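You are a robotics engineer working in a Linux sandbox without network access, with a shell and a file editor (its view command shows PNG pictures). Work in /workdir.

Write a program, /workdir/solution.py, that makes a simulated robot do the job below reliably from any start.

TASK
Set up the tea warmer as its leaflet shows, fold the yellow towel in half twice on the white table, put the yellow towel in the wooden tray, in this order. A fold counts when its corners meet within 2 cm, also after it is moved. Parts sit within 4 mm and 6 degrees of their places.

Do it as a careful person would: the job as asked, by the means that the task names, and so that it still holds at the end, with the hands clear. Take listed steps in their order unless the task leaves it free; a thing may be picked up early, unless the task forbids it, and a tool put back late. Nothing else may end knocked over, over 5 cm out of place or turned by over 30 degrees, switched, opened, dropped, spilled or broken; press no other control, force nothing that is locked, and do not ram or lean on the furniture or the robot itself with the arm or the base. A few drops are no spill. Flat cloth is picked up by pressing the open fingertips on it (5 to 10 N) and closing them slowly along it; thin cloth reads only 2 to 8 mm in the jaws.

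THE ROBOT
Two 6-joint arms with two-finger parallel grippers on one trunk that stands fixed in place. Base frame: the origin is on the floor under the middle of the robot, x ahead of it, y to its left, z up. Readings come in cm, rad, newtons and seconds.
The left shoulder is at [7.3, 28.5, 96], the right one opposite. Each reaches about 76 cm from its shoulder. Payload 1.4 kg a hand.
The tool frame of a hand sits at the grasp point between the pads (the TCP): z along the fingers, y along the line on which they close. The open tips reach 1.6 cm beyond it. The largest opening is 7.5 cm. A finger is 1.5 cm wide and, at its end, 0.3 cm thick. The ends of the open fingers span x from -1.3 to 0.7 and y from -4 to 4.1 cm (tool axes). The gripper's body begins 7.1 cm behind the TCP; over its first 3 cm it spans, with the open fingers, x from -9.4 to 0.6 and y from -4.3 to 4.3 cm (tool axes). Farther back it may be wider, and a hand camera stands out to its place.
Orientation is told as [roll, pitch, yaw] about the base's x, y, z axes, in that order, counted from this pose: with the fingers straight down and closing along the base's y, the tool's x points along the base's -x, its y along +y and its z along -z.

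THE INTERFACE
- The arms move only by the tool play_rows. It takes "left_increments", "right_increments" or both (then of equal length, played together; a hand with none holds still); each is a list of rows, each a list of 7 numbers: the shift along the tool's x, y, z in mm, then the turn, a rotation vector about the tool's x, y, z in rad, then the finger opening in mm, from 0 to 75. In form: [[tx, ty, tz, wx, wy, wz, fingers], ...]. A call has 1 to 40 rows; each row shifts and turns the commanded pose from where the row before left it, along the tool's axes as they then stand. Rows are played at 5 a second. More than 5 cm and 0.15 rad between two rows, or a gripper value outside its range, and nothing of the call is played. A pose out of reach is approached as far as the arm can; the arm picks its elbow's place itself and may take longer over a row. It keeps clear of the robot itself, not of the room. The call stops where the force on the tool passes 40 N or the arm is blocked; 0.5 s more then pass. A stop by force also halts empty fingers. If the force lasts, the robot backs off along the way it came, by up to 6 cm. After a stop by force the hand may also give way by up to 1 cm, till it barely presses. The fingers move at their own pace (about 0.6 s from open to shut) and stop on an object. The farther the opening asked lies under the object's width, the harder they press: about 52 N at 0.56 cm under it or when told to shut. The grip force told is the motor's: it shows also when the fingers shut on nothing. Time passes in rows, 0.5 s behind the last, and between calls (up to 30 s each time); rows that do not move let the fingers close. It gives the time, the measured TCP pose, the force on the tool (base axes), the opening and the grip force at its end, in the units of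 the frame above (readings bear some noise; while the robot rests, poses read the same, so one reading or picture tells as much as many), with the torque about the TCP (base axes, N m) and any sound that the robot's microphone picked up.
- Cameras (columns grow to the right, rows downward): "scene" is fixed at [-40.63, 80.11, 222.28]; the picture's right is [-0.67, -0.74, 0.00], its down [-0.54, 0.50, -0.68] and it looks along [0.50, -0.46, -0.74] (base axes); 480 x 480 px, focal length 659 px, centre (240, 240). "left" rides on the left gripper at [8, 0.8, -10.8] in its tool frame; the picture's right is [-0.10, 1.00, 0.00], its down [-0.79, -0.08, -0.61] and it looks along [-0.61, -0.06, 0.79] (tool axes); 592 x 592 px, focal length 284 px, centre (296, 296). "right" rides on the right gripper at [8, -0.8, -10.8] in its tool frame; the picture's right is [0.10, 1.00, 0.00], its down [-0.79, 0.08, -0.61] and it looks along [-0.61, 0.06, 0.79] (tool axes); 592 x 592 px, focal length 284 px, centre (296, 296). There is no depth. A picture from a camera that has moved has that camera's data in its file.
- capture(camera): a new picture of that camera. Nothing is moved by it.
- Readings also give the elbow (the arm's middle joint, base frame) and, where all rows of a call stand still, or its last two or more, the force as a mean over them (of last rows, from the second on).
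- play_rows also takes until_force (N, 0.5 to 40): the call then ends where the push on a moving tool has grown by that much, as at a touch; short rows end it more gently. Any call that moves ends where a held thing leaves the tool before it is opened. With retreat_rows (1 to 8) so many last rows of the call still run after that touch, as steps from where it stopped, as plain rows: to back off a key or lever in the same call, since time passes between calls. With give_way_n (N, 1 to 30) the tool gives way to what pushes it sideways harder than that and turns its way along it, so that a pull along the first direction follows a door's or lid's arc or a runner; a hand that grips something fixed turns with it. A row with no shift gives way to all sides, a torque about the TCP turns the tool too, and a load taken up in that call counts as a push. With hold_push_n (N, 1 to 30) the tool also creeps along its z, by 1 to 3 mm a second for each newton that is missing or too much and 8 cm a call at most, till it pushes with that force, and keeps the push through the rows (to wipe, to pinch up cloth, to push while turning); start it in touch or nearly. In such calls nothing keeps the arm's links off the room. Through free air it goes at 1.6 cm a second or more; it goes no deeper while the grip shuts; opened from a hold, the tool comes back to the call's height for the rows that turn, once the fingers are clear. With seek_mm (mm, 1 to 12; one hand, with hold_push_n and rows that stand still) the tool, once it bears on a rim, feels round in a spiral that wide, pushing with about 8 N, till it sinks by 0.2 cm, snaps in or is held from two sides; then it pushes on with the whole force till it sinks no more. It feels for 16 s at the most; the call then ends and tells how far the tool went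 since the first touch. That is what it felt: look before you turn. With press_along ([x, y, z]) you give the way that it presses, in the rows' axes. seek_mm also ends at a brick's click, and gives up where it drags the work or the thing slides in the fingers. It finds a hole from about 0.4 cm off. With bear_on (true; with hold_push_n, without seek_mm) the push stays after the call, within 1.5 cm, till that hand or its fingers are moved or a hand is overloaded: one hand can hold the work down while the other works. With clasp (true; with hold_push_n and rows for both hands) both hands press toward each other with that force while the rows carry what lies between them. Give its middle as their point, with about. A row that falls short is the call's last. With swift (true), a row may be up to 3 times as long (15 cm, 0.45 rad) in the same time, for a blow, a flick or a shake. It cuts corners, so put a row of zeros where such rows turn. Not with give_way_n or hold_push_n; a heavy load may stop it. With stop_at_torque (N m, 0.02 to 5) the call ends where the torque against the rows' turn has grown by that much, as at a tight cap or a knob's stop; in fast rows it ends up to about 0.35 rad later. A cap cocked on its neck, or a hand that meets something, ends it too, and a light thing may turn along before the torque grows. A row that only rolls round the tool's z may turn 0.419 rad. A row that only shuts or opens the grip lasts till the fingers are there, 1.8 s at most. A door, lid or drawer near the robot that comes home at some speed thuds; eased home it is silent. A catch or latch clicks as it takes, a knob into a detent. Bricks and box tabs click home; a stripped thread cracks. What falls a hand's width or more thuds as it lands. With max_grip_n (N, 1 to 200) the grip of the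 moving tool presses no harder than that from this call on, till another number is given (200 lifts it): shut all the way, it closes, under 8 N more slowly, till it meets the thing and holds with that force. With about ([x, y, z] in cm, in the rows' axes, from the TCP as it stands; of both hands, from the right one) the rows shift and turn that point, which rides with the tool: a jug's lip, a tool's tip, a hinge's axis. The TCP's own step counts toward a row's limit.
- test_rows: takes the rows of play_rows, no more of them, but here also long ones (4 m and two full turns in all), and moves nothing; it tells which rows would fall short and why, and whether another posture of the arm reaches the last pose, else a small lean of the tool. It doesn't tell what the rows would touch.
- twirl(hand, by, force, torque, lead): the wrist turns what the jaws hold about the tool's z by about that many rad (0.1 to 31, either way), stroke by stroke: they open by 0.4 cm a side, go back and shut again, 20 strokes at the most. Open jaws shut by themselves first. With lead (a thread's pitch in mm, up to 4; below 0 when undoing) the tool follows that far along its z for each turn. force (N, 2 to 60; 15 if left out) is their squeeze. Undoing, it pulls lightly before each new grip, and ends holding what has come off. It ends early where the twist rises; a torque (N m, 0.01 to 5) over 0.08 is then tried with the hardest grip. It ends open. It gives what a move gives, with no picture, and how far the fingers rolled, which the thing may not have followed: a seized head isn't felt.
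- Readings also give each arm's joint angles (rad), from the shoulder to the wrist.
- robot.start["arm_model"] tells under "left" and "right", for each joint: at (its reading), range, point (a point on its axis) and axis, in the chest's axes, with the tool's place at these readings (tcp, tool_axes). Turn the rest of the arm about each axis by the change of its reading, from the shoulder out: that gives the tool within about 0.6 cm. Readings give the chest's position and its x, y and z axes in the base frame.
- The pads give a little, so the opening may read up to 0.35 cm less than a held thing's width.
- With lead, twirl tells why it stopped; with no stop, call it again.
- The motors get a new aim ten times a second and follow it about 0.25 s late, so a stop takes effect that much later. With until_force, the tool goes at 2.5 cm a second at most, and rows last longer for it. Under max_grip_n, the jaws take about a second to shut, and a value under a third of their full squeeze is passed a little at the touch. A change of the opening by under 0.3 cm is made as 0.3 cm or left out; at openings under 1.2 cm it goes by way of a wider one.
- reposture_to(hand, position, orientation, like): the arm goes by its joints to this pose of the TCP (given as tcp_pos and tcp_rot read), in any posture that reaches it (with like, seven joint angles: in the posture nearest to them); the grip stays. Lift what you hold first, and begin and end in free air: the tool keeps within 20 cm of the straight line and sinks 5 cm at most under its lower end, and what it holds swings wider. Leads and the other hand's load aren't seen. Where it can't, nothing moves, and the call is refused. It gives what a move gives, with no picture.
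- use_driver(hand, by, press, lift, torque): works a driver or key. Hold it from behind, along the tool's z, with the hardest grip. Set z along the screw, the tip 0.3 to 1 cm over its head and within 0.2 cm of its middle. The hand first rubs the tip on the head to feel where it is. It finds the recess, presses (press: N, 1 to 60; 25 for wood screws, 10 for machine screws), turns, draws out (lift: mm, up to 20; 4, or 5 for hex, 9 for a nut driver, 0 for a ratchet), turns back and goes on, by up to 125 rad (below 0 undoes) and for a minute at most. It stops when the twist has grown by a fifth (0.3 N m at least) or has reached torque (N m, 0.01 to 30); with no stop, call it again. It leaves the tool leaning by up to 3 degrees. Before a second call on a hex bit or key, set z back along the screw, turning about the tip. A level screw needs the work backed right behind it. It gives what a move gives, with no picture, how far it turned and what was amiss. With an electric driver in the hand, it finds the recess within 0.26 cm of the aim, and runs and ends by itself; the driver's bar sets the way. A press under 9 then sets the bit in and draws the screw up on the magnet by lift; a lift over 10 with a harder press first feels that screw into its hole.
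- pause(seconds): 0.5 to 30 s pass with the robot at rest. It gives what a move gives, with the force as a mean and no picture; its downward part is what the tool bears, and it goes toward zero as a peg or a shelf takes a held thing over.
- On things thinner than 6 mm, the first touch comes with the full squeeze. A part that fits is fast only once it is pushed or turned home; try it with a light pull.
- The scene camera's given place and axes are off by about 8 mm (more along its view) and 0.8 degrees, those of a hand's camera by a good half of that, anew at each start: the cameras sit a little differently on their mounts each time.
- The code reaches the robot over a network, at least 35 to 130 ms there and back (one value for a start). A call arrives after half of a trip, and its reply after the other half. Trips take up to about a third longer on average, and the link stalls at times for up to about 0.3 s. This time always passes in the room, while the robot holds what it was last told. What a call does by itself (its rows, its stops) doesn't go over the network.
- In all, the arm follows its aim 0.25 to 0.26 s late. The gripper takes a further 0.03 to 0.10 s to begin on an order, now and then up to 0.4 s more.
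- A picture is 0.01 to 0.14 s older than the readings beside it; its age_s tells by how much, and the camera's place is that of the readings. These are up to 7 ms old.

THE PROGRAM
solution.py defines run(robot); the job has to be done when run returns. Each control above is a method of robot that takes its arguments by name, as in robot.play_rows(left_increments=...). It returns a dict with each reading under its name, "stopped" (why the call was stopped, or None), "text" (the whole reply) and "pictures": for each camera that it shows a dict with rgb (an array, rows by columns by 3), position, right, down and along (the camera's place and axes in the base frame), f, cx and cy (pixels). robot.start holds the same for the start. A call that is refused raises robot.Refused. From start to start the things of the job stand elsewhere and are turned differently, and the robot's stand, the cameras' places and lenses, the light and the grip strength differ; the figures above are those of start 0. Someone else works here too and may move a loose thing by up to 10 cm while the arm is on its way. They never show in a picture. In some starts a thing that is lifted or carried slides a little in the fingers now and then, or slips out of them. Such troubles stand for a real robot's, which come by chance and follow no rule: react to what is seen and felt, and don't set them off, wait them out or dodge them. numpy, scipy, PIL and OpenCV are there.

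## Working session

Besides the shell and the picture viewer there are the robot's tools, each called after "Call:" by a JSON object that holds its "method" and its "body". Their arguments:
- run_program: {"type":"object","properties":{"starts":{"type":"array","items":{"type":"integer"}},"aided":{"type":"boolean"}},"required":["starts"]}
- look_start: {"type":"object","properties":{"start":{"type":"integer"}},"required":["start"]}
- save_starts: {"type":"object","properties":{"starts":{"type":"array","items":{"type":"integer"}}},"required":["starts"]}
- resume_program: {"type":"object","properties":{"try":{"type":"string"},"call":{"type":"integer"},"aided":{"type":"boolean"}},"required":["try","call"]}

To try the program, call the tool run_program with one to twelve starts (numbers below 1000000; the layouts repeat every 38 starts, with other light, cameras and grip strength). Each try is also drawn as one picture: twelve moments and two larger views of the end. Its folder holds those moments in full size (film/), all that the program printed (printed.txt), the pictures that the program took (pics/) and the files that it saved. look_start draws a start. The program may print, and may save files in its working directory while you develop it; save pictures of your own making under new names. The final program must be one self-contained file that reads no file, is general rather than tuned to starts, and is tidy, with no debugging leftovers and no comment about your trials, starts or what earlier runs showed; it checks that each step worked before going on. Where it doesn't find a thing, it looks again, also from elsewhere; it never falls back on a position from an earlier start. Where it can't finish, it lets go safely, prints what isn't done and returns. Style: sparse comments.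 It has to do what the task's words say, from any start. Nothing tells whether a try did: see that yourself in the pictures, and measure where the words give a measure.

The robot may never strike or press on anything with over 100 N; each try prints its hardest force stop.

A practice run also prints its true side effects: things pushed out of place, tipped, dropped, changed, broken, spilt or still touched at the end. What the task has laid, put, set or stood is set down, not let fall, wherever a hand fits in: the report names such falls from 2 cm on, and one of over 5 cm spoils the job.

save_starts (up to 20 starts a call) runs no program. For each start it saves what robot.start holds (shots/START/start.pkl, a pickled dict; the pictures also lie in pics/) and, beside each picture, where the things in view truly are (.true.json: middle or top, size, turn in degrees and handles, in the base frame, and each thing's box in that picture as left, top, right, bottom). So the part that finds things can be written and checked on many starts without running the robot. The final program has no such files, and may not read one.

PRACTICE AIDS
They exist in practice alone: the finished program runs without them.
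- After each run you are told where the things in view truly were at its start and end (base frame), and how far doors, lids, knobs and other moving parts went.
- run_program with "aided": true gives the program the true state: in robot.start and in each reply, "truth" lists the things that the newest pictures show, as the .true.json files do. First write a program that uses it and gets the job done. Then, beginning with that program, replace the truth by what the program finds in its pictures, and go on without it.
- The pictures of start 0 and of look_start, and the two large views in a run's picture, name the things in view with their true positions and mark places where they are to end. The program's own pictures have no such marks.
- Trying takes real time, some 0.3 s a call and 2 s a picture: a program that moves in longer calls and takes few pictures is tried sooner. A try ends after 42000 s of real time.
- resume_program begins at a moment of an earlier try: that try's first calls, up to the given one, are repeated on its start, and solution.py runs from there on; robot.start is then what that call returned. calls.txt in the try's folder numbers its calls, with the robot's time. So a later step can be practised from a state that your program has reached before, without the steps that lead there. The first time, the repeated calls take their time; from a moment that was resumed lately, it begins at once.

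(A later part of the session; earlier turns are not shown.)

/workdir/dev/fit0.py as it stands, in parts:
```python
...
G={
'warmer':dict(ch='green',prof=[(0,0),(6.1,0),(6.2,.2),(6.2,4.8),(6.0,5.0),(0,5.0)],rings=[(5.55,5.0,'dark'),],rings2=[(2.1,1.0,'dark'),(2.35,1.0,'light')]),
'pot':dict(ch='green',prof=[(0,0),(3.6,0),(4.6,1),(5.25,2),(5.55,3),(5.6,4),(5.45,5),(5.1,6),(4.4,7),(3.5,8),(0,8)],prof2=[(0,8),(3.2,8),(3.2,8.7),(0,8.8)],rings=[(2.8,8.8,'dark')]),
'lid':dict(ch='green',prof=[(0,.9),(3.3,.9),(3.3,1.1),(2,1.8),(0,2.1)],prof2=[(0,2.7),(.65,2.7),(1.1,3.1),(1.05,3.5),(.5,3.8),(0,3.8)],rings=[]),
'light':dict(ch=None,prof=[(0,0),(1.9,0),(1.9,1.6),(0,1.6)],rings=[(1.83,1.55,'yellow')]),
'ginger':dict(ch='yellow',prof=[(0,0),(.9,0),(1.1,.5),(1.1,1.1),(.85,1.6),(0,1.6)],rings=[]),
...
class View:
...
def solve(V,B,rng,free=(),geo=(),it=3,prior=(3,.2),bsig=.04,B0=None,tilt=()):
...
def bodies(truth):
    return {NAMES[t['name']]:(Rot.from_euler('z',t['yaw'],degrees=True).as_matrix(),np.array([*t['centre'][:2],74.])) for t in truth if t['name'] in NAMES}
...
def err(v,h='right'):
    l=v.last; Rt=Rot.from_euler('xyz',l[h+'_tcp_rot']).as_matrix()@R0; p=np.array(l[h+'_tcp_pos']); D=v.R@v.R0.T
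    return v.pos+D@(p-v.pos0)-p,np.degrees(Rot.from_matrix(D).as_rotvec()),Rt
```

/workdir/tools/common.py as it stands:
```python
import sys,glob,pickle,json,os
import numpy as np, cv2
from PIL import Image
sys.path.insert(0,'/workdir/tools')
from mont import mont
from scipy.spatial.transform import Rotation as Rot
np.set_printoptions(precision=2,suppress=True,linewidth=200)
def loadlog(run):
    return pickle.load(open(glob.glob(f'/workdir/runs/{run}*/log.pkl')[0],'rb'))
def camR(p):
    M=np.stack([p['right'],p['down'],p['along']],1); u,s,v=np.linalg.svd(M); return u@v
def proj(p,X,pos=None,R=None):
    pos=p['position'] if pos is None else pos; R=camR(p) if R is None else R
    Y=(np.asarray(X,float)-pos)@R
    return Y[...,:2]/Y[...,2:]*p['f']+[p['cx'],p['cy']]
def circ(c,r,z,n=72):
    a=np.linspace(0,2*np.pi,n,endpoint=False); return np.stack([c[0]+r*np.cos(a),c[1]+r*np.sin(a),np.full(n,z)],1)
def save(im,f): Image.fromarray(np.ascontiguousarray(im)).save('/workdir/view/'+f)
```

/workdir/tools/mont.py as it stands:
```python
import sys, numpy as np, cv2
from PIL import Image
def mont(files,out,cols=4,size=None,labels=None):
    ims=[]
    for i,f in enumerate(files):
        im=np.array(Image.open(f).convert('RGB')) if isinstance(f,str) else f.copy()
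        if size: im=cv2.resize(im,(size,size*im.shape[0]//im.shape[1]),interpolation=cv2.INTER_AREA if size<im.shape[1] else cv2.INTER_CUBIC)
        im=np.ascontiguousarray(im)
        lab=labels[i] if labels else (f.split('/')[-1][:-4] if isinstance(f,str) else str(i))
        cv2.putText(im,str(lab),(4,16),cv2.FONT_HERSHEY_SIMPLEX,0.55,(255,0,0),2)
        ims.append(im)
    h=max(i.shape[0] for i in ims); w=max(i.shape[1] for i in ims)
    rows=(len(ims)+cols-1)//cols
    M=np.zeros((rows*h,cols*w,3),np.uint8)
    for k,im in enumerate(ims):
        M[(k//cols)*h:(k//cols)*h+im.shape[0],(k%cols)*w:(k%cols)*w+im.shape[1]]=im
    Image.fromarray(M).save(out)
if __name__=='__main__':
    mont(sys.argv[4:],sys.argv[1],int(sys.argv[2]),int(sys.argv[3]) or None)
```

Call:
{"method": "run_program", "body": {"starts": [2,8,12,34], "aided": true}}

```text
start 2: the program ran to its end; ended at 42 s after 38 calls; force stops 0; side effects: none; picture: runs/007_start2/film.png
truly, at the start (base frame, cm): green tea warmer middle [54.0, -24.5, 76.5], turned -45.0 degrees; tealight middle [42.3, -26.7, 74.8], turned -85.0 degrees; cross grate middle [37.0, -39.5, 74.6], turned -41.0 degrees; green teapot middle [51.7, -51.4, 78.4], turned -172.0 degrees; ginger piece middle [34.2, -28.8, 74.8], turned -87.0 degrees; steel infuser middle [51.6, -36.6, 77.0], turned -94.0 degrees; blooming tea ball middle [39.9, -19.5, 76.0], turned -99.0 degrees; green teapot lid middle [35.8, -56.7, 75.9], turned -76.0 degrees; yellow towel middle [51.5, 2.9, 74.1], its own corners [[35.4, 21.2, 74.2], [36.6, -15.0, 74.3], [66.7, -14.9, 74.1], [65.5, 21.4, 74.1]], 100% lying open; white table top [56.5, -8.0, 74.0], turned -90.0 degrees; towel tray top [52.9, 33.0, 74.5],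 turned -1.0 degrees; little dish middle [39.9, -19.5, 74.6], turned -99.0 degrees; gingerbread roof middle [31.5, -80.5, 75.2], turned 0.0 degrees; lower tree half middle [45.5, -76.1, 78.7], turned -90.0 degrees; gingerbread fence middle [40.5, -80.5, 76.9], turned -90.0 degrees; wooden tray middle [52.9, 33.0, 75.2], turned -1.0 degrees
truly, at the end (base frame, cm): green tea warmer middle [54.0, -24.5, 76.5], turned -45.0 degrees; tealight middle [42.3, -26.7, 74.8], turned -85.0 degrees; cross grate middle [37.0, -39.5, 74.6], turned -41.0 degrees; green teapot middle [51.7, -51.4, 78.4], turned -172.0 degrees; ginger piece middle [34.2, -28.8, 74.8], turned -87.0 degrees; steel infuser middle [51.6, -36.6, 77.0], turned -94.0 degrees; blooming tea ball middle [39.9, -19.5, 76.0], turned -99.0 degrees; green teapot lid middle [35.8, -56.7, 75.9], turned -76.0 degrees; yellow towel middle [51.5, 2.9, 74.1], its own corners [[35.4, 21.2, 74.2], [36.6, -15.0, 74.3], [66.7, -14.9, 74.1], [65.5, 21.4, 74.1]], 100% lying open; white table top [56.5, -8.0, 74.0], turned -90.0 degrees; towel tray top [52.9, 33.0, 74.5], turned -1.0 degrees; little dish middle [39.9, -19.5, 74.6], turned -99.0 degrees; lower tree half middle [45.5, -76.1, 78.7], turned -90.0 degrees; gingerbread roof middle [31.5, -80.5, 75.2], turned 0.0 degrees; gingerbread fence middle [40.5, -80.5, 76.9], turned -90.0 degrees; teapot leaflet middle [73.9, -38.0, 85.4], turned -90.0 degrees
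] err [-0.1  -0.24  0.  ] rot [ 0.   0.4 -0.5] F [1.8, -0.4, 0.3] w 7.51 q [0.112, 0.435, 0.0, 1.943, 0.613, 1.503, -0.398] None [] t 9.9 1.1
right cmd [ 42.  -32.5  82. ] err [-0.01  0.12 -0.02] rot [0.1 0.4 0.3] F [1.1, 0.5, -0.5] w 7.51 q [-0.038, 0.396, 0.0, 2.007, 0.482, 1.803, 0.71] None [] t 12.8 1.8
right cmd [ 48.  -30.5  88. ] err [-0.03  0.22  0.12] rot [-0.1 -0.3 -0.2] F [-1.1, 1.0, -0.3] w 7.51 q [-0.087, 0.41, 0.0, 1.749, 0.623, 1.18, -0.799] None [] t 16.4 2.2
right cmd [ 54.  -24.5  86. ] err [-0.03 -0.01  0.29] rot [-0.2 -0.1  0.2] F [-3.6, -0.8, -0.7] w 7.51 q [0.119, 0.726, 0.0, 1.299, 0.768, 1.613, 0.106] None [] t 18.5 1.3
right cmd [ 54.  -24.5  94. ] err [-0.02  0.14 -0.4 ] rot [-0.1  0.2 -0.2] F [3.8, -0.1, 0.2] w 7.51 q [0.126, 0.607, 0.0, 1.22, 0.885, 1.625, 0.115] None [] t 19.9 0.9
right cmd [ 54.  -24.5  90. ] err [ 0.1  -0.03  0.15] rot [ 0.3 -0.3  0.3] F [3.5, 0.0, 0.4] w 7.51 q [0.138, 0.777, 0.0, 1.047, 1.094, 1.843, 0.888] None [] t 22.0 1.3
right cmd [ 54.  -26.5  88. ] err [0.01 0.36 0.25] rot [-0.1 -0.3  0.5] F [1.0, 0.0, 0.3] w 7.51 q [0.113, 0.89, 0.0, 0.915, 1.307, 1.922, 1.497] None [] t 23.9 1.3
right cmd [ 54.  -36.5  88. ] err [-0.06  0.02 -0.24] rot [0.  0.4 0. ] F [3.0, -0.5, -0.7] w 7.51 q [-0.148, 0.572, 0.0, 1.536, 0.524, 1.497, -0.129] None [] t 27.0 2.1
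right cmd [ 54.  -46.5  90. ] err [0.12 0.04 0.26] rot [ 0.1 -0.3  0.2] F [-4.1, 0.8, -0.4] w 7.51 q [-0.33, 0.723, 0.0, 1.166, 0.813, 1.574, 0.014] None [] t 28.6 1.0
right cmd [ 52.  -46.5  90. ] err [0.11 0.08 0.2 ] rot [-0.1 -0.4 -0.1] F [1.4, -0.3, 0.5] w 7.51 q [-0.374, 0.981, 0.0, 0.667, 1.494, 1.22, -1.595] None [] t 32.1 2.2
right cmd [ 44.  -39.5  92. ] err [ 0.09  0.09 -0.14] rot [0.3 0.2 0.3] F [2.6, -1.3, 0.4] w 7.51 q [-0.253, 0.335, 0.0, 1.676, 0.799, 1.48, -0.243] None [] t 35.0 1.9
right cmd [ 25 -50  98] err [-0.08  0.17 -0.29] rot [-0.1  0.1  0.1] F [-0.8, 0.5, -1.0] w 7.51 q [-0.771, 0.01, 0.0, 1.808, 1.197, 1.452, -0.764] None [] t 37.3 1.6
left cmd [ 42.  -14.5  96. ] err [-7.45 10.33  0.51] rot [ 0.4  4.6 14.9] F [0.9, -2.4, 0.9] w 7.51 q [0.833, 0.843, 0.0, 0.674, 1.529, 1.602, 0.571] None [] t 38.9 1.4
left cmd [ 44.  -22.5  90. ] err [-5.98 10.91  0.12] rot [ 0.5  4.6 14.4] F [1.6, -2.2, 0.9] w 7.51 q [0.904, 1.091, 0.0, 0.469, 1.304, 1.635, 0.37] None [] t 40.8 1.2
left cmd [ 49.  -22.5  90. ] err [-6.33 12.18 -0.73] rot [ 1.1  4.6 14.4] F [3.4, -2.7, 0.3] w 7.51 q [0.819, 0.89, 0.0, 0.918, 0.873, 1.534, 0.044] None [] t 42.2 0.9

start 8: the program ran to its end; ended at 40 s after 38 calls; force stops 0; side effects: none; picture: runs/007_start8/film.png
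truly, at the start (base frame, cm): green tea warmer middle [59.0, -29.5, 76.5], turned -45.0 degrees; tealight middle [46.9, -35.2, 74.8], turned -94.0 degrees; cross grate middle [44.0, -43.0, 74.6], turned -45.0 degrees; green teapot middle [59.1, -52.1, 78.4], turned -179.0 degrees; ginger piece middle [39.8, -36.9, 74.8], turned -99.0 degrees; steel infuser middle [58.0, -40.5, 77.0], turned -90.0 degrees; blooming tea ball middle [40.7, -27.6, 76.0], turned -101.0 degrees; green teapot lid middle [41.6, -58.0, 75.9], turned -88.0 degrees; yellow towel middle [56.5, -2.1, 74.1], its own corners [[40.4, 16.2, 74.2], [41.6, -20.0, 74.3], [71.7, -19.9, 74.1], [70.5, 16.4, 74.1]], 100% lying open; white table top [61.5, -13.0, 74.0], turned -90.0 degrees; towel tray top [57.9, 28.1, 74.5], turned 2.0 degrees; little dish middle [40.7, -27.6, 74.6], turned -101.0 degrees; wooden tray middle [57.9, 28.1, 75.2], turned 2.0 degrees
truly, at the end (base frame, cm): green tea warmer middle [59.0, -29.5, 76.5], turned -45.0 degrees; tealight middle [46.9, -35.2, 74.8], turned -94.0 degrees; cross grate middle [44.0, -43.0, 74.6], turned -45.0 degrees; green teapot middle [59.1, -52.1, 78.4], turned -179.0 degrees; ginger piece middle [39.8, -36.9, 74.8], turned -99.0 degrees; steel infuser middle [58.0, -40.5, 77.0], turned -90.0 degrees; blooming tea ball middle [40.7, -27.6, 76.0], turned -101.0 degrees; green teapot lid middle [41.6, -58.0, 75.9], turned -88.0 degrees; yellow towel middle [56.5, -2.1, 74.1], its own corners [[40.4, 16.2, 74.2], [41.6, -20.0, 74.3], [71.7, -19.9, 74.1], [70.5, 16.4, 74.1]], 100% lying open; white table top [61.5, -13.0, 74.0], turned -90.0 degrees; little dish middle [40.7, -27.6, 74.6], turned -101.0 degrees; wooden tray middle [57.9,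 28.1, 75.2], turned 2.0 degrees
0.1  1.8 -0.5] F [1.6, -0.9, 0.1] w 7.49 q [-0.019, 0.499, 0.0, 1.892, 0.632, 1.482, -0.529] None [] t 8.9 1.1
right cmd [ 47.  -37.5  82. ] err [-4.19  0.26 -1.2 ] rot [0.1 1.6 0.5] F [-1.0, 1.8, 1.2] w 7.49 q [-0.169, 0.475, 0.0, 1.943, 0.461, 1.772, 0.579] None [] t 11.7 1.9
right cmd [ 53.  -35.5  88. ] err [-3.86  0.2  -1.26] rot [-0.1  1.3 -0. ] F [-2.8, -0.3, 1.1] w 7.49 q [-0.208, 0.527, 0.0, 1.618, 0.712, 1.145, -0.925] None [] t 15.3 2.3
right cmd [ 59.  -29.5  86. ] err [-4.11 -0.07 -1.41] rot [-0.1  1.4  0.2] F [-4.9, 0.0, -0.8] w 7.49 q [0.01, 0.792, 0.0, 1.248, 0.775, 1.574, 0.003] None [] t 17.3 1.3
right cmd [ 59.  -29.5  94. ] err [-3.81  0.32 -1.7 ] rot [-0.2  1.8  0.1] F [-0.6, 0.0, -1.8] w 7.49 q [0.019, 0.681, 0.0, 1.147, 0.909, 1.581, 0.014] None [] t 18.6 0.8
right cmd [ 59.  -29.5  90. ] err [-3.8  -0.1  -1.31] rot [ 0.2  1.4 -0.1] F [-4.8, -0.3, -0.2] w 7.49 q [0.03, 0.843, 0.0, 0.988, 1.091, 1.819, 0.785] None [] t 20.6 1.4
right cmd [ 59.  -31.5  88. ] err [-3.94  0.28 -1.42] rot [0.2 1.3 0.4] F [-3.4, 0.1, 0.0] w 7.49 q [0.005, 0.965, 0.0, 0.845, 1.293, 1.913, 1.386] None [] t 22.5 1.2
right cmd [ 59.  -41.5  88. ] err [-4.01  0.16 -1.56] rot [-0.2  1.9 -0.3] F [0.8, 0.3, 0.5] w 7.49 q [-0.244, 0.684, 0.0, 1.395, 0.583, 1.463, -0.213] None [] t 25.6 2.0
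right cmd [ 59.  -51.5  90. ] err [-3.84  0.36 -1.31] rot [-0.2  1.4  0.3] F [3.3, -1.8, 0.9] w 7.49 q [-0.405, 0.897, 0.0, 0.916, 0.915, 1.555, -0.061] None [] t 27.1 1.1
right cmd [ 57.  -51.5  90. ] err [-3.53  0.27 -1.57] rot [  0.1   0.2 -23.6] F [0.2, 0.1, 0.3] w 7.49 q [-0.449, 1.196, 0.0, 0.326, 1.511, 1.239, -1.239] None [] t 30.0 1.7
right cmd [ 49.  -44.5  92. ] err [ 0.02  2.73 -1.69] rot [  0.4   0.5 -23.5] F [1.1, -0.6, 0.7] w 7.49 q [-0.264, 0.553, 0.0, 1.419, 0.833, 1.616, 0.14] None [] t 32.8 2.1
right cmd [ 25 -50  98] err [ 0.07 12.79 -1.53] rot [ -0.1  -0.3 -24.1] F [0.2, 0.0, 0.6] w 7.49 q [-0.363, -0.26, 0.0, 2.094, 1.127, 1.583, 0.058] None [] t 35.3 1.6
left cmd [ 47.  -19.5  96. ] err [-13.04  15.66   0.51] rot [ 1.   6.2 19.2] F [-3.3, 3.6, -1.8] w 7.49 q [0.829, 0.831, 0.0, 0.7, 1.545, 1.593, 0.642] None [] t 36.9 1.3
left cmd [ 49.  -27.5  90. ] err [-11.04  17.17   0.09] rot [ 0.8  6.4 19.1] F [1.2, -1.2, 0.3] w 7.49 q [0.883, 1.03, 0.0, 0.586, 1.276, 1.63, 0.433] None [] t 38.3 1.0
left cmd [ 54.  -27.5  90. ] err [-11.43  18.54  -0.75] rot [ 1.5  6.1 19. ] F [2.3, -3.3, 0.1] w 7.49 q [0.801, 0.855, 0.0, 0.976, 0.871, 1.548, 0.11] None [] t 39.7 1.0

start 12: the program ran to its end; ended at 41 s after 38 calls; force stops 0; side effects: none; picture: runs/007_start12/film.png
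truly, at the start (base frame, cm): green tea warmer middle [44.0, -24.5, 76.5], turned -45.0 degrees; tealight middle [32.3, -27.3, 74.8], turned -89.0 degrees; cross grate middle [28.0, -36.6, 74.6], turned -45.0 degrees; green teapot middle [41.5, -46.5, 78.4], turned 179.0 degrees; ginger piece middle [23.8, -34.6, 74.8], turned -93.0 degrees; steel infuser middle [43.0, -35.5, 77.0], turned -90.0 degrees; blooming tea ball middle [27.8, -19.6, 76.0], turned -93.0 degrees; green teapot lid middle [25.7, -55.0, 75.9], turned -112.0 degrees; yellow towel middle [41.5, 2.9, 74.1], its own corners [[25.4, 21.2, 74.2], [26.6, -15.0, 74.3], [56.7, -14.9, 74.1], [55.5, 21.4, 74.1]], 100% lying open; white table top [46.5, -8.0, 74.0], turned -90.0 degrees; towel tray top [44.8, 32.6, 74.5], turned 0.0 degrees; little dish middle [27.8, -19.6, 74.6], turned -93.0 degrees; teapot leaflet middle [63.9, -38.0, 85.4], turned -90.0 degrees; wooden tray middle [44.8, 32.6, 75.2], turned 0.0 degrees
truly, at the end (base frame, cm): green tea warmer middle [44.0, -24.5, 76.5], turned -45.0 degrees; tealight middle [32.3, -27.3, 74.8], turned -89.0 degrees; cross grate middle [28.0, -36.6, 74.6], turned -45.0 degrees; green teapot middle [38.1, -53.2, 78.4], turned 176.0 degrees; ginger piece middle [23.8, -34.6, 74.8], turned -93.0 degrees; steel infuser middle [43.0, -35.5, 77.0], turned -90.0 degrees; blooming tea ball middle [27.8, -19.6, 76.0], turned -93.0 degrees; green teapot lid middle [25.7, -55.0, 75.9], turned -112.0 degrees; yellow towel middle [41.5, 2.9, 74.1], its own corners [[25.4, 21.2, 74.2], [26.6, -15.0, 74.3], [56.7, -14.9, 74.1], [55.5, 21.4, 74.1]], 100% lying open; white table top [46.5, -8.0, 74.0], turned -90.0 degrees; little dish middle [27.8, -19.6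, 74.6], turned -93.0 degrees; lower tree half middle [35.5, -76.1, 78.7], turned -90.0 degrees; teapot leaflet middle [63.9, -38.0, 85.4], turned -90.0 degrees; gingerbread fence middle [30.5, -80.5, 76.9], turned -90.0 degrees; gingerbread roof middle [21.5, -80.5, 75.2], turned 0.0 degrees; gingerbread wall middle [40.5, -80.5, 78.4], turned -90.0 degrees
82. ] err [ 0.04 -0.12  0.03] rot [-0.2  0.3 -0.3] F [1.5, -0.9, -0.1] w 7.5 q [0.162, 0.108, 0.0, 2.377, 0.497, 1.511, -0.353] None [] t 9.2 1.2
right cmd [ 32.  -32.5  82. ] err [ 0.03  0.08 -0.03] rot [0.2 0.2 0.5] F [0.1, 0.3, 0.5] w 7.5 q [-0.054, 0.063, 0.0, 2.44, 0.374, 1.798, 0.693] None [] t 12.2 1.8
right cmd [ 38.  -30.5  88. ] err [-0.05  0.01  0.04] rot [ 0.1 -0.1  0. ] F [-2.1, 1.5, -1.1] w 7.5 q [-0.127, 0.065, 0.0, 2.187, 0.548, 1.164, -0.841] None [] t 15.7 2.3
right cmd [ 44.  -24.5  86. ] err [-0.01  0.01  0.05] rot [ 0.1 -0.5  0.2] F [-2.3, -0.2, -0.9] w 7.5 q [0.15, 0.358, 0.0, 1.887, 0.543, 1.621, 0.14] None [] t 17.9 1.3
right cmd [ 44.  -24.5  94. ] err [ 0.04  0.1  -0.2 ] rot [-0.1  0.2 -0. ] F [2.7, 0.7, 0.1] w 7.5 q [0.159, 0.213, 0.0, 1.772, 0.73, 1.639, 0.145] None [] t 19.4 1.0
right cmd [ 44.  -24.5  90. ] err [0.03 0.21 0.03] rot [ 0.3 -0.2  0.4] F [-1.4, -0.5, 0.0] w 7.5 q [0.18, 0.368, 0.0, 1.691, 0.873, 1.85, 0.93] None [] t 21.5 1.3
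right cmd [ 44.  -26.5  88. ] err [-0.01  0.2  -0.03] rot [-0.1 -0.1  0.2] F [-0.5, -1.0, -0.3] w 7.5 q [0.138, 0.461, 0.0, 1.639, 1.028, 1.922, 1.529] None [] t 23.5 1.2
right cmd [ 44.  -36.5  88. ] err [-0.05  0.08 -0.08] rot [ 0.1  0.1 -0.3] F [1.6, 0.4, 0.7] w 7.5 q [-0.19, 0.216, 0.0, 2.037, 0.374, 1.477, -0.159] None [] t 26.6 2.0
right cmd [ 44.  -46.5  90. ] err [0.05 0.03 0.1 ] rot [-0.1 -0.4  0.1] F [-1.3, 0.7, -0.4] w 7.5 q [-0.414, 0.346, 0.0, 1.752, 0.602, 1.543, -0.061] None [] t 28.2 0.9
right cmd [ 42.  -46.5  90. ] err [0.03 0.   0.13] rot [-0.1 -0.5 -0.3] F [2.4, -1.0, 0.5] w 7.5 q [-0.469, 0.517, 0.0, 1.464, 1.194, 1.222, -1.695] None [] t 31.7 2.2
right cmd [ 34.  -39.5  92. ] err [ 0.07 -0.13 -0.05] rot [0.  0.1 0. ] F [-0.6, 1.1, -0.3] w 7.5 q [-0.347, -0.023, 0.0, 2.086, 0.749, 1.456, -0.328] None [] t 34.8 2.1
right cmd [ 25 -50  98] err [ 0.2   0.18 -0.13] rot [-0.1 -0.1 -0.2] F [-0.3, 0.5, -0.5] w 7.5 q [-0.764, 0.016, 0.0, 1.798, 1.199, 1.45, -0.754] None [] t 36.8 1.3
left cmd [ 32.  -14.5  96. ] err [-1.93  6.14  0.24] rot [ 0.4  3.4 11. ] F [-2.1, 3.2, -0.7] w 7.5 q [0.972, 0.866, 0.0, 0.644, 1.525, 1.627, 0.641] None [] t 38.2 1.2
left cmd [ 34.  -22.5  90. ] err [-0.72  6.83 -0.18] rot [ 0.5  3.4 11. ] F [-0.4, -0.4, -0.5] w 7.5 q [1.028, 1.161, 0.0, 0.344, 1.353, 1.67, 0.428] None [] t 39.8 1.0
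left cmd [ 39.  -22.5  90. ] err [-0.83  7.83 -0.7 ] rot [ 1.3  3.6 11.2] F [2.3, -3.8, 0.3] w 7.5 q [0.941, 0.909, 0.0, 0.881, 0.88, 1.578, 0.099] None [] t 41.1 1.0

start 34: the program ran to its end; ended at 37 s after 38 calls; force stops 0; side effects: none; picture: runs/007_start34/film.png
truly, at the start (base frame, cm): green tea warmer middle [59.0, -14.5, 76.5], turned -45.0 degrees; tealight middle [46.7, -18.7, 74.8], turned -90.0 degrees; cross grate middle [43.4, -26.0, 74.6], turned -40.0 degrees; green teapot middle [58.9, -37.0, 78.4], turned 180.0 degrees; ginger piece middle [47.7, -27.3, 74.8], turned -78.0 degrees; steel infuser middle [58.0, -25.5, 77.0], turned -90.0 degrees; blooming tea ball middle [45.4, -9.0, 76.0], turned -86.0 degrees; green teapot lid middle [42.7, -44.3, 75.9], turned 121.0 degrees; yellow towel middle [56.5, 12.9, 74.1], its own corners [[40.4, 31.2, 74.2], [41.6, -5.0, 74.3], [71.7, -4.9, 74.1], [70.5, 31.4, 74.1]], 100% lying open; white table top [61.5, 2.0, 74.0], turned -90.0 degrees; towel tray top [54.1, 43.7, 74.5], turned 1.0 degrees; gingerbread roof middle [36.5, -70.5, 75.2], turned 0.0 degrees; little dish middle [45.4, -9.0, 74.6], turned -86.0 degrees; lower tree half middle [50.5, -66.1, 78.7], turned -90.0 degrees; gingerbread fence middle [45.5, -70.5, 76.9], turned -90.0 degrees; pointed tree half middle [50.5, -74.9, 79.0], turned -90.0 degrees
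truly, at the end (base frame, cm): green tea warmer middle [59.0, -14.5, 76.5], turned -45.0 degrees; tealight middle [46.7, -18.7, 74.8], turned -90.0 degrees; cross grate middle [43.4, -26.0, 74.6], turned -40.0 degrees; green teapot middle [58.9, -37.0, 78.4], turned 180.0 degrees; ginger piece middle [47.7, -27.3, 74.8], turned -78.0 degrees; steel infuser middle [58.0, -25.5, 77.0], turned -90.0 degrees; blooming tea ball middle [45.4, -9.0, 76.0], turned -86.0 degrees; green teapot lid middle [42.7, -44.3, 75.9], turned 121.0 degrees; yellow towel middle [56.5, 12.9, 74.1], its own corners [[40.4, 31.2, 74.2], [41.6, -5.0, 74.3], [71.7, -4.9, 74.1], [70.5, 31.4, 74.1]], 100% lying open; white table top [61.5, 2.0, 74.0], turned -90.0 degrees; little dish middle [45.4, -9.0, 74.6], turned -86.0 degrees; teapot leaflet middle [78.9, -28.0, 85.4], turned -90.0 degrees
 ] err [-1.59  0.04 -0.69] rot [-0.   0.9 -0.3] F [-1.8, -1.3, -0.3] w 7.5 q [0.351, 0.641, 0.0, 1.641, 0.702, 1.538, -0.162] None [] t 9.7 1.0
right cmd [ 47.  -22.5  82. ] err [-1.58  0.04 -0.69] rot [0.1 0.6 0.2] F [1.6, 0.8, -0.4] w 7.5 q [0.22, 0.569, 0.0, 1.763, 0.628, 1.859, 0.974] None [] t 12.5 1.8
right cmd [ 53.  -20.5  88. ] err [-1.58  0.04 -0.48] rot [-0.   0.  -0.3] F [0.2, 0.2, 0.7] w 7.5 q [0.15, 0.541, 0.0, 1.585, 0.579, 1.272, -0.564] None [] t 15.9 2.0
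right cmd [ 59.  -14.5  86. ] err [-1.58 -0.14 -0.45] rot [0.  0.5 0. ] F [-5.2, -2.0, -0.1] w 7.5 q [0.298, 1.037, 0.0, 0.764, 1.014, 1.669, 0.281] None [] t 17.9 1.3
right cmd [ 59.  -14.5  94. ] err [-1.56 -0.07 -1.14] rot [-0.   1.1  0.1] F [0.8, 0.2, -0.6] w 7.5 q [0.307, 0.962, 0.0, 0.627, 1.154, 1.693, 0.281] None [] t 19.1 0.9
right cmd [ 59.  -14.5  90. ] err [-1.66 -0.05  1.25] rot [-0.7 -1.9 19.3] F [-1.8, 0.1, -0.8] w 7.5 q [0.318, 1.15, 0.0, 0.311, 1.391, 1.827, 0.73] None [] t 20.7 1.1
right cmd [ 59.  -16.5  88. ] err [-1.82  1.51  2.18] rot [-1.  -1.2 45.8] F [0.0, 0.2, -0.4] w 7.5 q [0.312, 1.185, 0.0, 0.281, 1.431, 1.857, 0.874] None [] t 21.8 0.7
right cmd [ 59.  -26.5  88. ] err [4.35 5.35 2.93] rot [-0.8 -1.  35.6] F [0.6, 0.4, 0.1] w 7.5 q [0.119, 1.155, 0.0, 0.358, 1.141, 1.337, -0.449] None [] t 24.6 1.8
right cmd [ 59.  -36.5  90. ] err [ 4.35 15.12  0.88] rot [-0.1 -5.8 55.1] F [-1.2, 0.0, 0.0] w 7.5 q [0.115, 1.166, 0.0, 0.337, 1.154, 1.337, -0.445] None [] t 25.4 0.5
right cmd [ 57.  -36.5  90. ] err [ 6.25 14.98  0.84] rot [  7.6  -7.3 -31.8] F [-0.7, 0.2, -0.3] w 7.5 q [0.112, 1.176, 0.0, 0.319, 1.175, 1.321, -0.499] None [] t 26.2 0.7
right cmd [ 49.  -29.5  92. ] err [10.95 17.1   1.34] rot [  7.6  -8.2 -26. ] F [0.0, 0.5, 0.2] w 7.5 q [0.323, 1.122, 0.0, 0.314, 1.265, 1.777, 0.759] None [] t 29.0 1.9
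right cmd [ 25 -50  98] err [ 3.93 29.39 -4.59] rot [  7.2  -7.5 -26.1] F [1.7, 1.2, 0.9] w 7.5 q [0.321, -0.241, 0.0, 2.217, 0.866, 1.656, 0.78] None [] t 31.9 1.8
left cmd [47.  -4.5 96. ] err [-6.77  7.38  1.45] rot [ 0.5  3.6 12.4] F [-2.8, 3.0, -1.4] w 7.5 q [0.646, 0.803, 0.0, 0.705, 1.52, 1.592, 0.337] None [] t 33.8 1.5
left cmd [ 49.  -12.5  90. ] err [-5.44  8.28  1.26] rot [ 1.1  3.8 12.5] F [-4.2, 3.1, -1.0] w 7.5 q [0.731, 0.941, 0.0, 0.712, 1.204, 1.592, 0.166] None [] t 35.2 1.0
left cmd [ 54.  -12.5  90. ] err [-5.59  9.23  0.5 ] rot [ 1.   3.7 12.2] F [3.5, -2.9, 0.8] w 7.5 q [0.639, 0.859, 0.0, 0.925, 0.901, 1.447, -0.154] None [] t 36.5 0.8
```

```bash
cd /workdir/dev && cat > a3.py <<'E'
from fit0 import *
import fit0
_,_,GG=pickle.load(open('a2.pkl','rb')); G.update(GG)
out={}
for s in(2,8,12,34):
    L=pickle.load(open(f'../runs/007_start{s}/log.pkl','rb')); print('start',s)
    D=np.eye(3); V=[]
    for c,r,l in L:
        if c!='right': continue
        B=bodies(r['truth'])
        if 'pot' in B: B['pot']=(B['pot'][0],B['pot'][1]-B['pot'][0][:,0]*.18)
        v=View(r['pictures'][c],l); Rt=err(v)[2]; p=np.array(l['right_tcp_pos']); W=Rt@D@Rt.T; v.R=W@v.R; v.pos=p+W@(v.pos-p)
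        for rng in(25,20,15,10,6,4,3,2): M,st=solve([v],B,rng,prior=(1,.1))
        e=err(v); q=np.delete(l['right_joint angles'],2); print(st[0][0],round(st[0][1],2),Rt.T@e[0],Rt.T@e[1],q)
        if st[0][1]<.4 and st[0][0]>150: D=Rot.from_rotvec(np.radians(Rt.T@e[1])).as_matrix(); V.append(v)
    out[s]=V
pickle.dump(out,open('a3.pkl','wb'))
E
python3 a3.py
```

```text
start 2
190 0.29 [ 0.41  0.75 -0.27] [-2.47 -0.76 -1.23] [-0.78  0.07  1.81  1.26  1.58 -0.78]
359 0.3 [ 0.6   0.47 -0.64] [-1.62  1.01 -1.12] [-0.26  0.31  1.53  1.04  1.51 -0.25]
242 0.34 [ 0.64  0.32 -0.62] [-1.53  0.98 -1.29] [-0.21  0.7   0.79  1.31  1.5  -0.2 ]
315 0.23 [ 0.61  0.76 -0.59] [-2.21  0.8  -1.2 ] [-0.58  0.6   1.49  0.88  1.53 -0.22]
325 0.25 [ 0.41  0.52 -0.68] [-1.83  0.95 -1.26] [-0.22  0.6   1.68  0.85  1.57 -0.21]
254 0.27 [ 0.59  0.27 -0.64] [-1.4   0.92 -1.12] [ 0.11  0.43  1.94  0.61  1.5  -0.4 ]
412 0.31 [ 0.69  0.33 -0.63] [-0.61  2.04 -1.74] [-0.04  0.4   2.01  0.48  1.8   0.71]
264 0.33 [ 0.43  0.49 -0.57] [-1.49  0.37 -1.16] [-0.09  0.41  1.75  0.62  1.18 -0.8 ]
257 0.49 [ 0.62  0.03 -0.55] [-1.38  1.49 -1.57] [0.12 0.73 1.3  0.77 1.61 0.11]
206 0.36 [ 0.69 -0.02 -0.5 ] [-1.46  1.72 -1.58] [0.13 0.61 1.22 0.89 1.62 0.12]
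351 0.37 [ 0.53  0.15 -0.59] [-0.16  2.21 -1.82] [0.14 0.78 1.05 1.09 1.84 0.89]
392 0.3 [ 0.51  0.19 -0.64] [ 0.79  1.89 -1.85] [0.11 0.89 0.92 1.31 1.92 1.5 ]
287 0.39 [ 0.68  0.46 -0.52] [-1.51  1.24 -1.48] [-0.15  0.57  1.54  0.52  1.5  -0.13]
191 0.2 [ 0.62  0.39 -0.58] [-1.71  1.35 -1.31] [-0.33  0.72  1.17  0.81  1.57  0.01]
354 0.2 [ 0.17  0.3  -0.47] [-1.23 -0.97 -1.13] [-0.37  0.98  0.67  1.49  1.22 -1.59]
335 0.33 [ 0.57  0.39 -0.57] [-1.72  1.27 -1.12] [-0.25  0.34  1.68  0.8   1.48 -0.24]
start 8
250 0.31 [-0.11  0.33  0.24] [-0.92 -1.76  3.3 ] [-0.03  0.12  1.75  1.28  1.57 -0.04]
348 0.27 [-0.24  0.23  0.13] [-0.64 -1.83  3.27] [-0.34  0.58  1.14  1.18  1.49 -0.33]
245 0.32 [-0.5  -0.04 -0.22] [-0.6  -2.54  3.12] [-0.3   0.97  0.33  1.52  1.48 -0.29]
237 0.19 [-0.38  0.2   0.33] [-1.07 -1.94  3.37] [-0.65  0.77  1.26  0.96  1.53 -0.3 ]
229 0.25 [-0.36  0.23  0.33] [-0.71 -1.63  3.37] [-0.33  0.72  1.53  0.91  1.58 -0.33]
239 0.26 [-0.15  0.29  0.29] [-0.01 -1.8   3.43] [-0.02  0.5   1.89  0.63  1.48 -0.53]
320 0.36 [-0.33  0.37  0.18] [-1.78 -0.52  3.68] [-0.17  0.47  1.94  0.46  1.77  0.58]
261 0.34 [-0.2   0.44 -0.05] [ 0.41 -1.73  2.8 ] [-0.21  0.53  1.62  0.71  1.15 -0.93]
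280 0.33 [-0.11  0.16  0.01] [-1.23 -1.41  3.31] [0.01 0.79 1.25 0.78 1.57 0.  ]
252 0.37 [-0.18  0.11  0.01] [-1.29 -1.08  3.28] [0.02 0.68 1.15 0.91 1.58 0.01]
362 0.35 [-0.27  0.23  0.14] [-1.72 -0.24  3.65] [0.03 0.84 0.99 1.09 1.82 0.79]
485 0.35 [-0.3   0.3   0.26] [-1.44  1.03  3.63] [0.01 0.96 0.84 1.29 1.91 1.39]
316 0.42 [-0.27  0.2   0.08] [-1.13 -1.53  3.01] [-0.24  0.68  1.4   0.58  1.46 -0.21]
192 0.29 [-0.37  0.26  0.21] [-1.49 -1.39  2.94] [-0.41  0.9   0.92  0.92  1.55 -0.06]
363 0.26 [-0.16  0.1   0.13] [ 0.61 -1.68  2.97] [-0.45  1.2   0.33  1.51  1.24 -1.24]
374 0.36 [-0.29  0.09  0.16] [-1.47 -1.31  3.53] [-0.26  0.55  1.42  0.83  1.62  0.14]
start 12
385 0.32 [-0.07  0.02 -0.1 ] [-2.13 -0.74  0.05] [0.04 0.14 1.63 1.37 1.57 0.04]
351 0.32 [-0.1   0.03 -0.16] [-1.84 -1.44 -0.06] [-0.35 -0.05  1.94  1.    1.49 -0.34]
240 0.31 [ 0.05 -0.04 -0.22] [-2.04 -1.42 -0.32] [-0.27  0.24  1.48  1.09  1.48 -0.26]
285 0.29 [-0.29  0.02 -0.11] [-2.14 -1.67  0.04] [-0.74  0.3   1.94  0.73  1.5  -0.38]
334 0.29 [-0.31 -0.   -0.1 ] [-1.95 -1.24  0.25] [-0.29  0.28  2.17  0.68  1.57 -0.29]
319 0.31 [-0.16 -0.05 -0.07] [-1.54 -1.27  0.15] [ 0.16  0.11  2.38  0.5   1.51 -0.35]
378 0.36 [-0.06  0.01 -0.1 ] [-2.12  0.35  0.08] [-0.05  0.06  2.44  0.37  1.8   0.69]
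263 0.3 [-0.22  0.03 -0.28] [-0.96 -1.95 -0.4 ] [-0.13  0.07  2.19  0.55  1.16 -0.84]
285 0.23 [-0.01 -0.14 -0.21] [-1.95 -0.52 -0.02] [0.15 0.36 1.89 0.54 1.62 0.14]
197 0.28 [ 0.09 -0.14 -0.27] [-1.98 -0.46 -0.12] [0.16 0.21 1.77 0.73 1.64 0.14]
354 0.32 [ 0.09 -0.16 -0.24] [-1.94  0.86 -0.27] [0.18 0.37 1.69 0.87 1.85 0.93]
388 0.3 [ 0.02 -0.19 -0.18] [-0.88  1.72 -0.09] [0.14 0.46 1.64 1.03 1.92 1.53]
218 0.3 [-0.11 -0.01 -0.31] [-1.88 -0.92 -0.11] [-0.19  0.22  2.04  0.37  1.48 -0.16]
154 0.19 [-0.18 -0.07 -0.21] [-2.48 -0.78 -0.34] [-0.41  0.35  1.75  0.6   1.54 -0.06]
334 0.27 [-0.18 -0.28 -0.22] [ 0.35 -2.16 -0.19] [-0.47  0.52  1.46  1.19  1.22 -1.7 ]
323 0.29 [-0.17 -0.08 -0.18] [-2.02 -1.37 -0.19] [-0.35 -0.02  2.09  0.75  1.46 -0.33]
start 34
160 0.32 [ 0.54  0.2  -0.2 ] [-0.95 -1.73  0.15] [-0.6   0.09  1.62  1.43  1.58 -0.6 ]
356 0.38 [ 0.59  0.22 -0.41] [-1.07 -0.72 -0.1 ] [0.01 0.46 1.32 1.1  1.57 0.01]
243 0.28 [ 0.19  0.21 -0.52] [-1.21 -0.82 -0.45] [0.01 0.98 0.27 1.53 1.58 0.01]
265 0.32 [ 0.51  0.27 -0.32] [-1.48 -0.93  0.01] [-0.32  0.56  1.59  0.83  1.58  0.03]
223 0.3 [ 0.35  0.2  -0.17] [-1.52 -0.06 -0.02] [0.04 0.7  1.54 0.9  1.57 0.04]
293 0.35 [ 0.53  0.29 -0.28] [-0.56 -0.54 -0.09] [ 0.35  0.64  1.64  0.7   1.54 -0.16]
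334 0.37 [ 0.61  0.25 -0.37] [-1.12  0.92  0.  ] [0.22 0.57 1.76 0.63 1.86 0.97]
266 0.35 [ 0.44  0.43 -0.49] [ 0.24 -0.91 -0.56] [ 0.15  0.54  1.58  0.58  1.27 -0.56]
279 0.31 [ 0.54  0.12 -0.37] [-1.25 -0.27 -0.43] [0.3  1.04 0.76 1.01 1.67 0.28]
236 0.32 [ 0.52  0.09 -0.29] [-1.11  0.06 -0.28] [0.31 0.96 0.63 1.15 1.69 0.28]
315 0.3 [ 0.25  0.27 -0.37] [-1.26  0.98 -0.19] [0.32 1.15 0.31 1.39 1.83 0.73]
360 0.33 [ 0.41  0.43 -0.31] [-1.18  1.12 -0.31] [0.31 1.19 0.28 1.43 1.86 0.87]
178 0.22 [ 0.4   0.23 -0.54] [-0.04 -0.7  -0.6 ] [ 0.12  1.16  0.36  1.14  1.34 -0.45]
154 0.78 [-0.08 -0.88  0.57] [-2.27  3.27  3.61] [ 0.12  1.17  0.34  1.15  1.34 -0.45]
157 0.78 [-0.11 -0.94  0.52] [-2.27  3.34  3.79] [ 0.11  1.18  0.32  1.18  1.32 -0.5 ]
233 0.33 [ 0.23  0.18 -0.36] [-1.06  0.91 -0.2 ] [0.32 1.12 0.31 1.26 1.78 0.76]
```

```bash
cd /workdir/dev && cat > a4.py <<'E'
from fit0 import *
from scipy.optimize import least_squares
out=pickle.load(open('a3.pkl','rb'))
V17,_,_=pickle.load(open('a2.pkl','rb')); out[17]=V17
def fk(m,q):
    R=np.eye(3); t=np.zeros(3); A=[];P=[]
    for j in (0,1,3,4,5,6):
        a=np.array(m['axis'][j]); a/=np.linalg.norm(a); p=np.array(m['point'][j])
        A.append(R@a); P.append(R@p+t+[0,0,96])
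        Q=Rot.from_rotvec(a*(q[j]-m['at'][j])).as_matrix(); t=t+R@(p-Q@p); R=R@Q
    return R@m['tcp']+t+[0,0,96],R@np.array(m['tool_axes']).T,np.array(A),np.array(P)
for s,V in out.items():
    m=pickle.load(open(f'../shots/{s}/start.pkl','rb'))['arm_model']['right']
    rows=[];fe=[]
    for v in V:
        q=v.last['right_joint angles']; p,R,A,P=fk(m,q); e=err(v); fe.append(np.r_[p-v.last['right_tcp_pos'],np.degrees(Rot.from_matrix(R@e[2].T).as_rotvec())])
        Jq=np.vstack([np.cross(A,p-P).T,A.T*57.3])/57.3
        # gravity torque: lumped masses at elbow, wrist, hand
        hand=P[5]+R[:,2]*4
        tau=np.array([sum(ms*A[j]@np.cross(x-P[j],[0,0,-9.8])/100 for ms,x,k in((1.0,P[2],2),(.8,P[3],3),(.4,P[4],4),(.75,hand,6)) if k>j) for j in range(6)])
        Jm=np.zeros((6,6)); Jm[:3,:3]=R; Jm[3:,3:]=R
        Jc=np.zeros((6,3)); Jc[3:]=R; Jc[:3]=np.cross(R.T,p-v.pos0).T/57.3
        rows.append((np.r_[e[0],e[1]],Jq,Jq*tau,Jm,Jq*np.tanh(tau/.05),tau,Jq*np.sin(np.delete(q,2)),Jq*np.cos(np.delete(q,2))))
    print('start',s,'fk err',np.abs(fe).max(0))
    W=np.array([1/.05]*3+[1/.12]*3)
    y=np.concatenate([r[0]*W for r in rows])
    for name,idx,sig in(('mount',[3],[3]),('mount+q',[3,1],[3,3]),('mount+q+sag',[3,1,2],[3,3,1]),('mount+q+play',[3,1,4],[3,3,1]),('all',[3,1,2,4],[3,3,1,1]),('harm',[3,1,2,6,7],[3,3,1,1,1])):
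        J=np.vstack([np.hstack([r[i] for i in idx])*W[:,None] for r in rows]); x=np.linalg.solve(J.T@J+np.diag(np.repeat(1/np.array(sig)**2,6)),J.T@y)
        res=(y-J@x).reshape(-1,6)/W; print('  ',name,res.std(0),x if name in('mount+q+sag',) else '')
E
python3 a4.py
```

```text
start 2 fk err [0.05 0.06 0.08 0.1  0.15 0.14]
   mount [0.12 0.2  0.1  0.47 0.96 0.15] 
   mount+q [0.09 0.15 0.1  0.25 0.28 0.13] 
   mount+q+sag [0.1  0.15 0.08 0.24 0.25 0.13] [ 0.28  0.33 -0.6  -0.23  0.22 -0.9  -0.42  0.77 -0.92  0.96 -1.46 -0.87  0.   -0.04  0.09  0.39  1.44 -0.  ]
   mount+q+play [0.11 0.15 0.1  0.24 0.25 0.12] 
   all [0.1  0.15 0.08 0.23 0.24 0.12] 
   harm [0.07 0.11 0.09 0.22 0.25 0.15] 
start 8 fk err [0.06 0.06 0.07 0.09 0.09 0.15]
   mount [0.13 0.09 0.15 0.84 0.48 0.2 ] 
   mount+q [0.14 0.08 0.13 0.23 0.25 0.16] 
   mount+q+sag [0.11 0.07 0.12 0.2  0.26 0.16] [-0.2   0.18  0.42 -0.16 -0.43  1.4  -0.54 -1.81  0.45 -1.33 -1.19  1.41  0.    0.05  0.21  0.09  1.6   0.  ]
   mount+q+play [0.13 0.08 0.13 0.21 0.26 0.16] 
   all [0.11 0.07 0.12 0.19 0.27 0.16] 
   harm [0.11 0.07 0.08 0.2  0.19 0.16] 
start 12 fk err [0.07 0.04 0.05 0.09 0.15 0.1 ]
   mount [0.14 0.06 0.07 0.58 0.86 0.28] 
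   mount+q [0.11 0.05 0.03 0.17 0.11 0.19] 
   mount+q+sag [0.08 0.05 0.03 0.17 0.13 0.19] [-0.07 -0.18 -0.01 -0.51 -0.38 -0.33 -0.61 -0.79  0.04 -0.37 -1.82 -0.34  0.    0.03  0.06  0.4   0.56 -0.  ]
   mount+q+play [0.11 0.05 0.03 0.17 0.11 0.19] 
   all [0.08 0.05 0.04 0.17 0.13 0.19] 
   harm [0.07 0.05 0.03 0.17 0.12 0.16] 
start 34 fk err [0.04 0.05 0.06 0.11 0.15 0.13]
   mount [0.12 0.09 0.12 0.43 0.83 0.21] 
   mount+q [0.1  0.1  0.09 0.29 0.27 0.2 ] 
   mount+q+sag [0.08 0.11 0.09 0.26 0.26 0.17] [ 0.47  0.25 -0.19  0.2   0.01 -0.38 -0.53 -1.2   0.62 -0.96 -1.42 -0.36  0.    0.04  0.08  0.36  2.25  0.  ]
   mount+q+play [0.1  0.12 0.09 0.24 0.26 0.17] 
   all [0.08 0.11 0.09 0.24 0.26 0.17] 
   harm [0.07 0.09 0.06 0.21 0.24 0.14] 
start 17 fk err [0.04 0.05 0.05 0.1  0.12 0.14]
   mount [0.14 0.1  0.15 0.58 0.64 0.22] 
   mount+q [0.09 0.07 0.13 0.29 0.25 0.13] 
   mount+q+sag [0.06 0.07 0.08 0.24 0.25 0.14] [ 0.18 -0.56  0.15 -0.13 -0.91 -2.53 -0.2  -1.74  1.16 -0.55 -1.48 -2.57  0.    0.09 -0.14  0.94  1.56  0.  ]
   mount+q+play [0.08 0.07 0.13 0.28 0.25 0.13] 
   all [0.06 0.07 0.08 0.22 0.25 0.14] 
   harm [0.05 0.07 0.06 0.2  0.21 0.14] 
```

```bash
cd /workdir && python3 - <<'E'
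import sys; sys.path.insert(0,'/workdir/tools')
from common import *
M=loadlog('006'); L=loadlog('004')
def g(im): return np.clip((im/255.)**0.6*255,0,255).astype(np.uint8)
a=g(L[4][1]['pictures']['right']['rgb'])[240:520,70:530]
a=cv2.resize(a,None,fx=3,fy=3,interpolation=cv2.INTER_CUBIC)
for x in range(80,530,20): cv2.putText(a,str(x),((x-70)*3-12,12),0,.35,(255,0,0)); cv2.line(a,((x-70)*3,14),((x-70)*3,22),(255,0,0))
for y in range(260,520,20): cv2.putText(a,str(y),(0,(y-240)*3+4),0,.35,(255,0,0))
b=cv2.resize(g(M[8][1]['pictures']['right']['rgb'])[180:320,150:310],(480,420),interpolation=cv2.INTER_CUBIC)
c=cv2.resize(g(M[10][1]['pictures']['right']['rgb'])[215:320,215:335],(480,420),interpolation=cv2.INTER_CUBIC)
save(np.hstack([a,np.vstack([b,c])]),'a.png')
E
```

```text
(no output)
```

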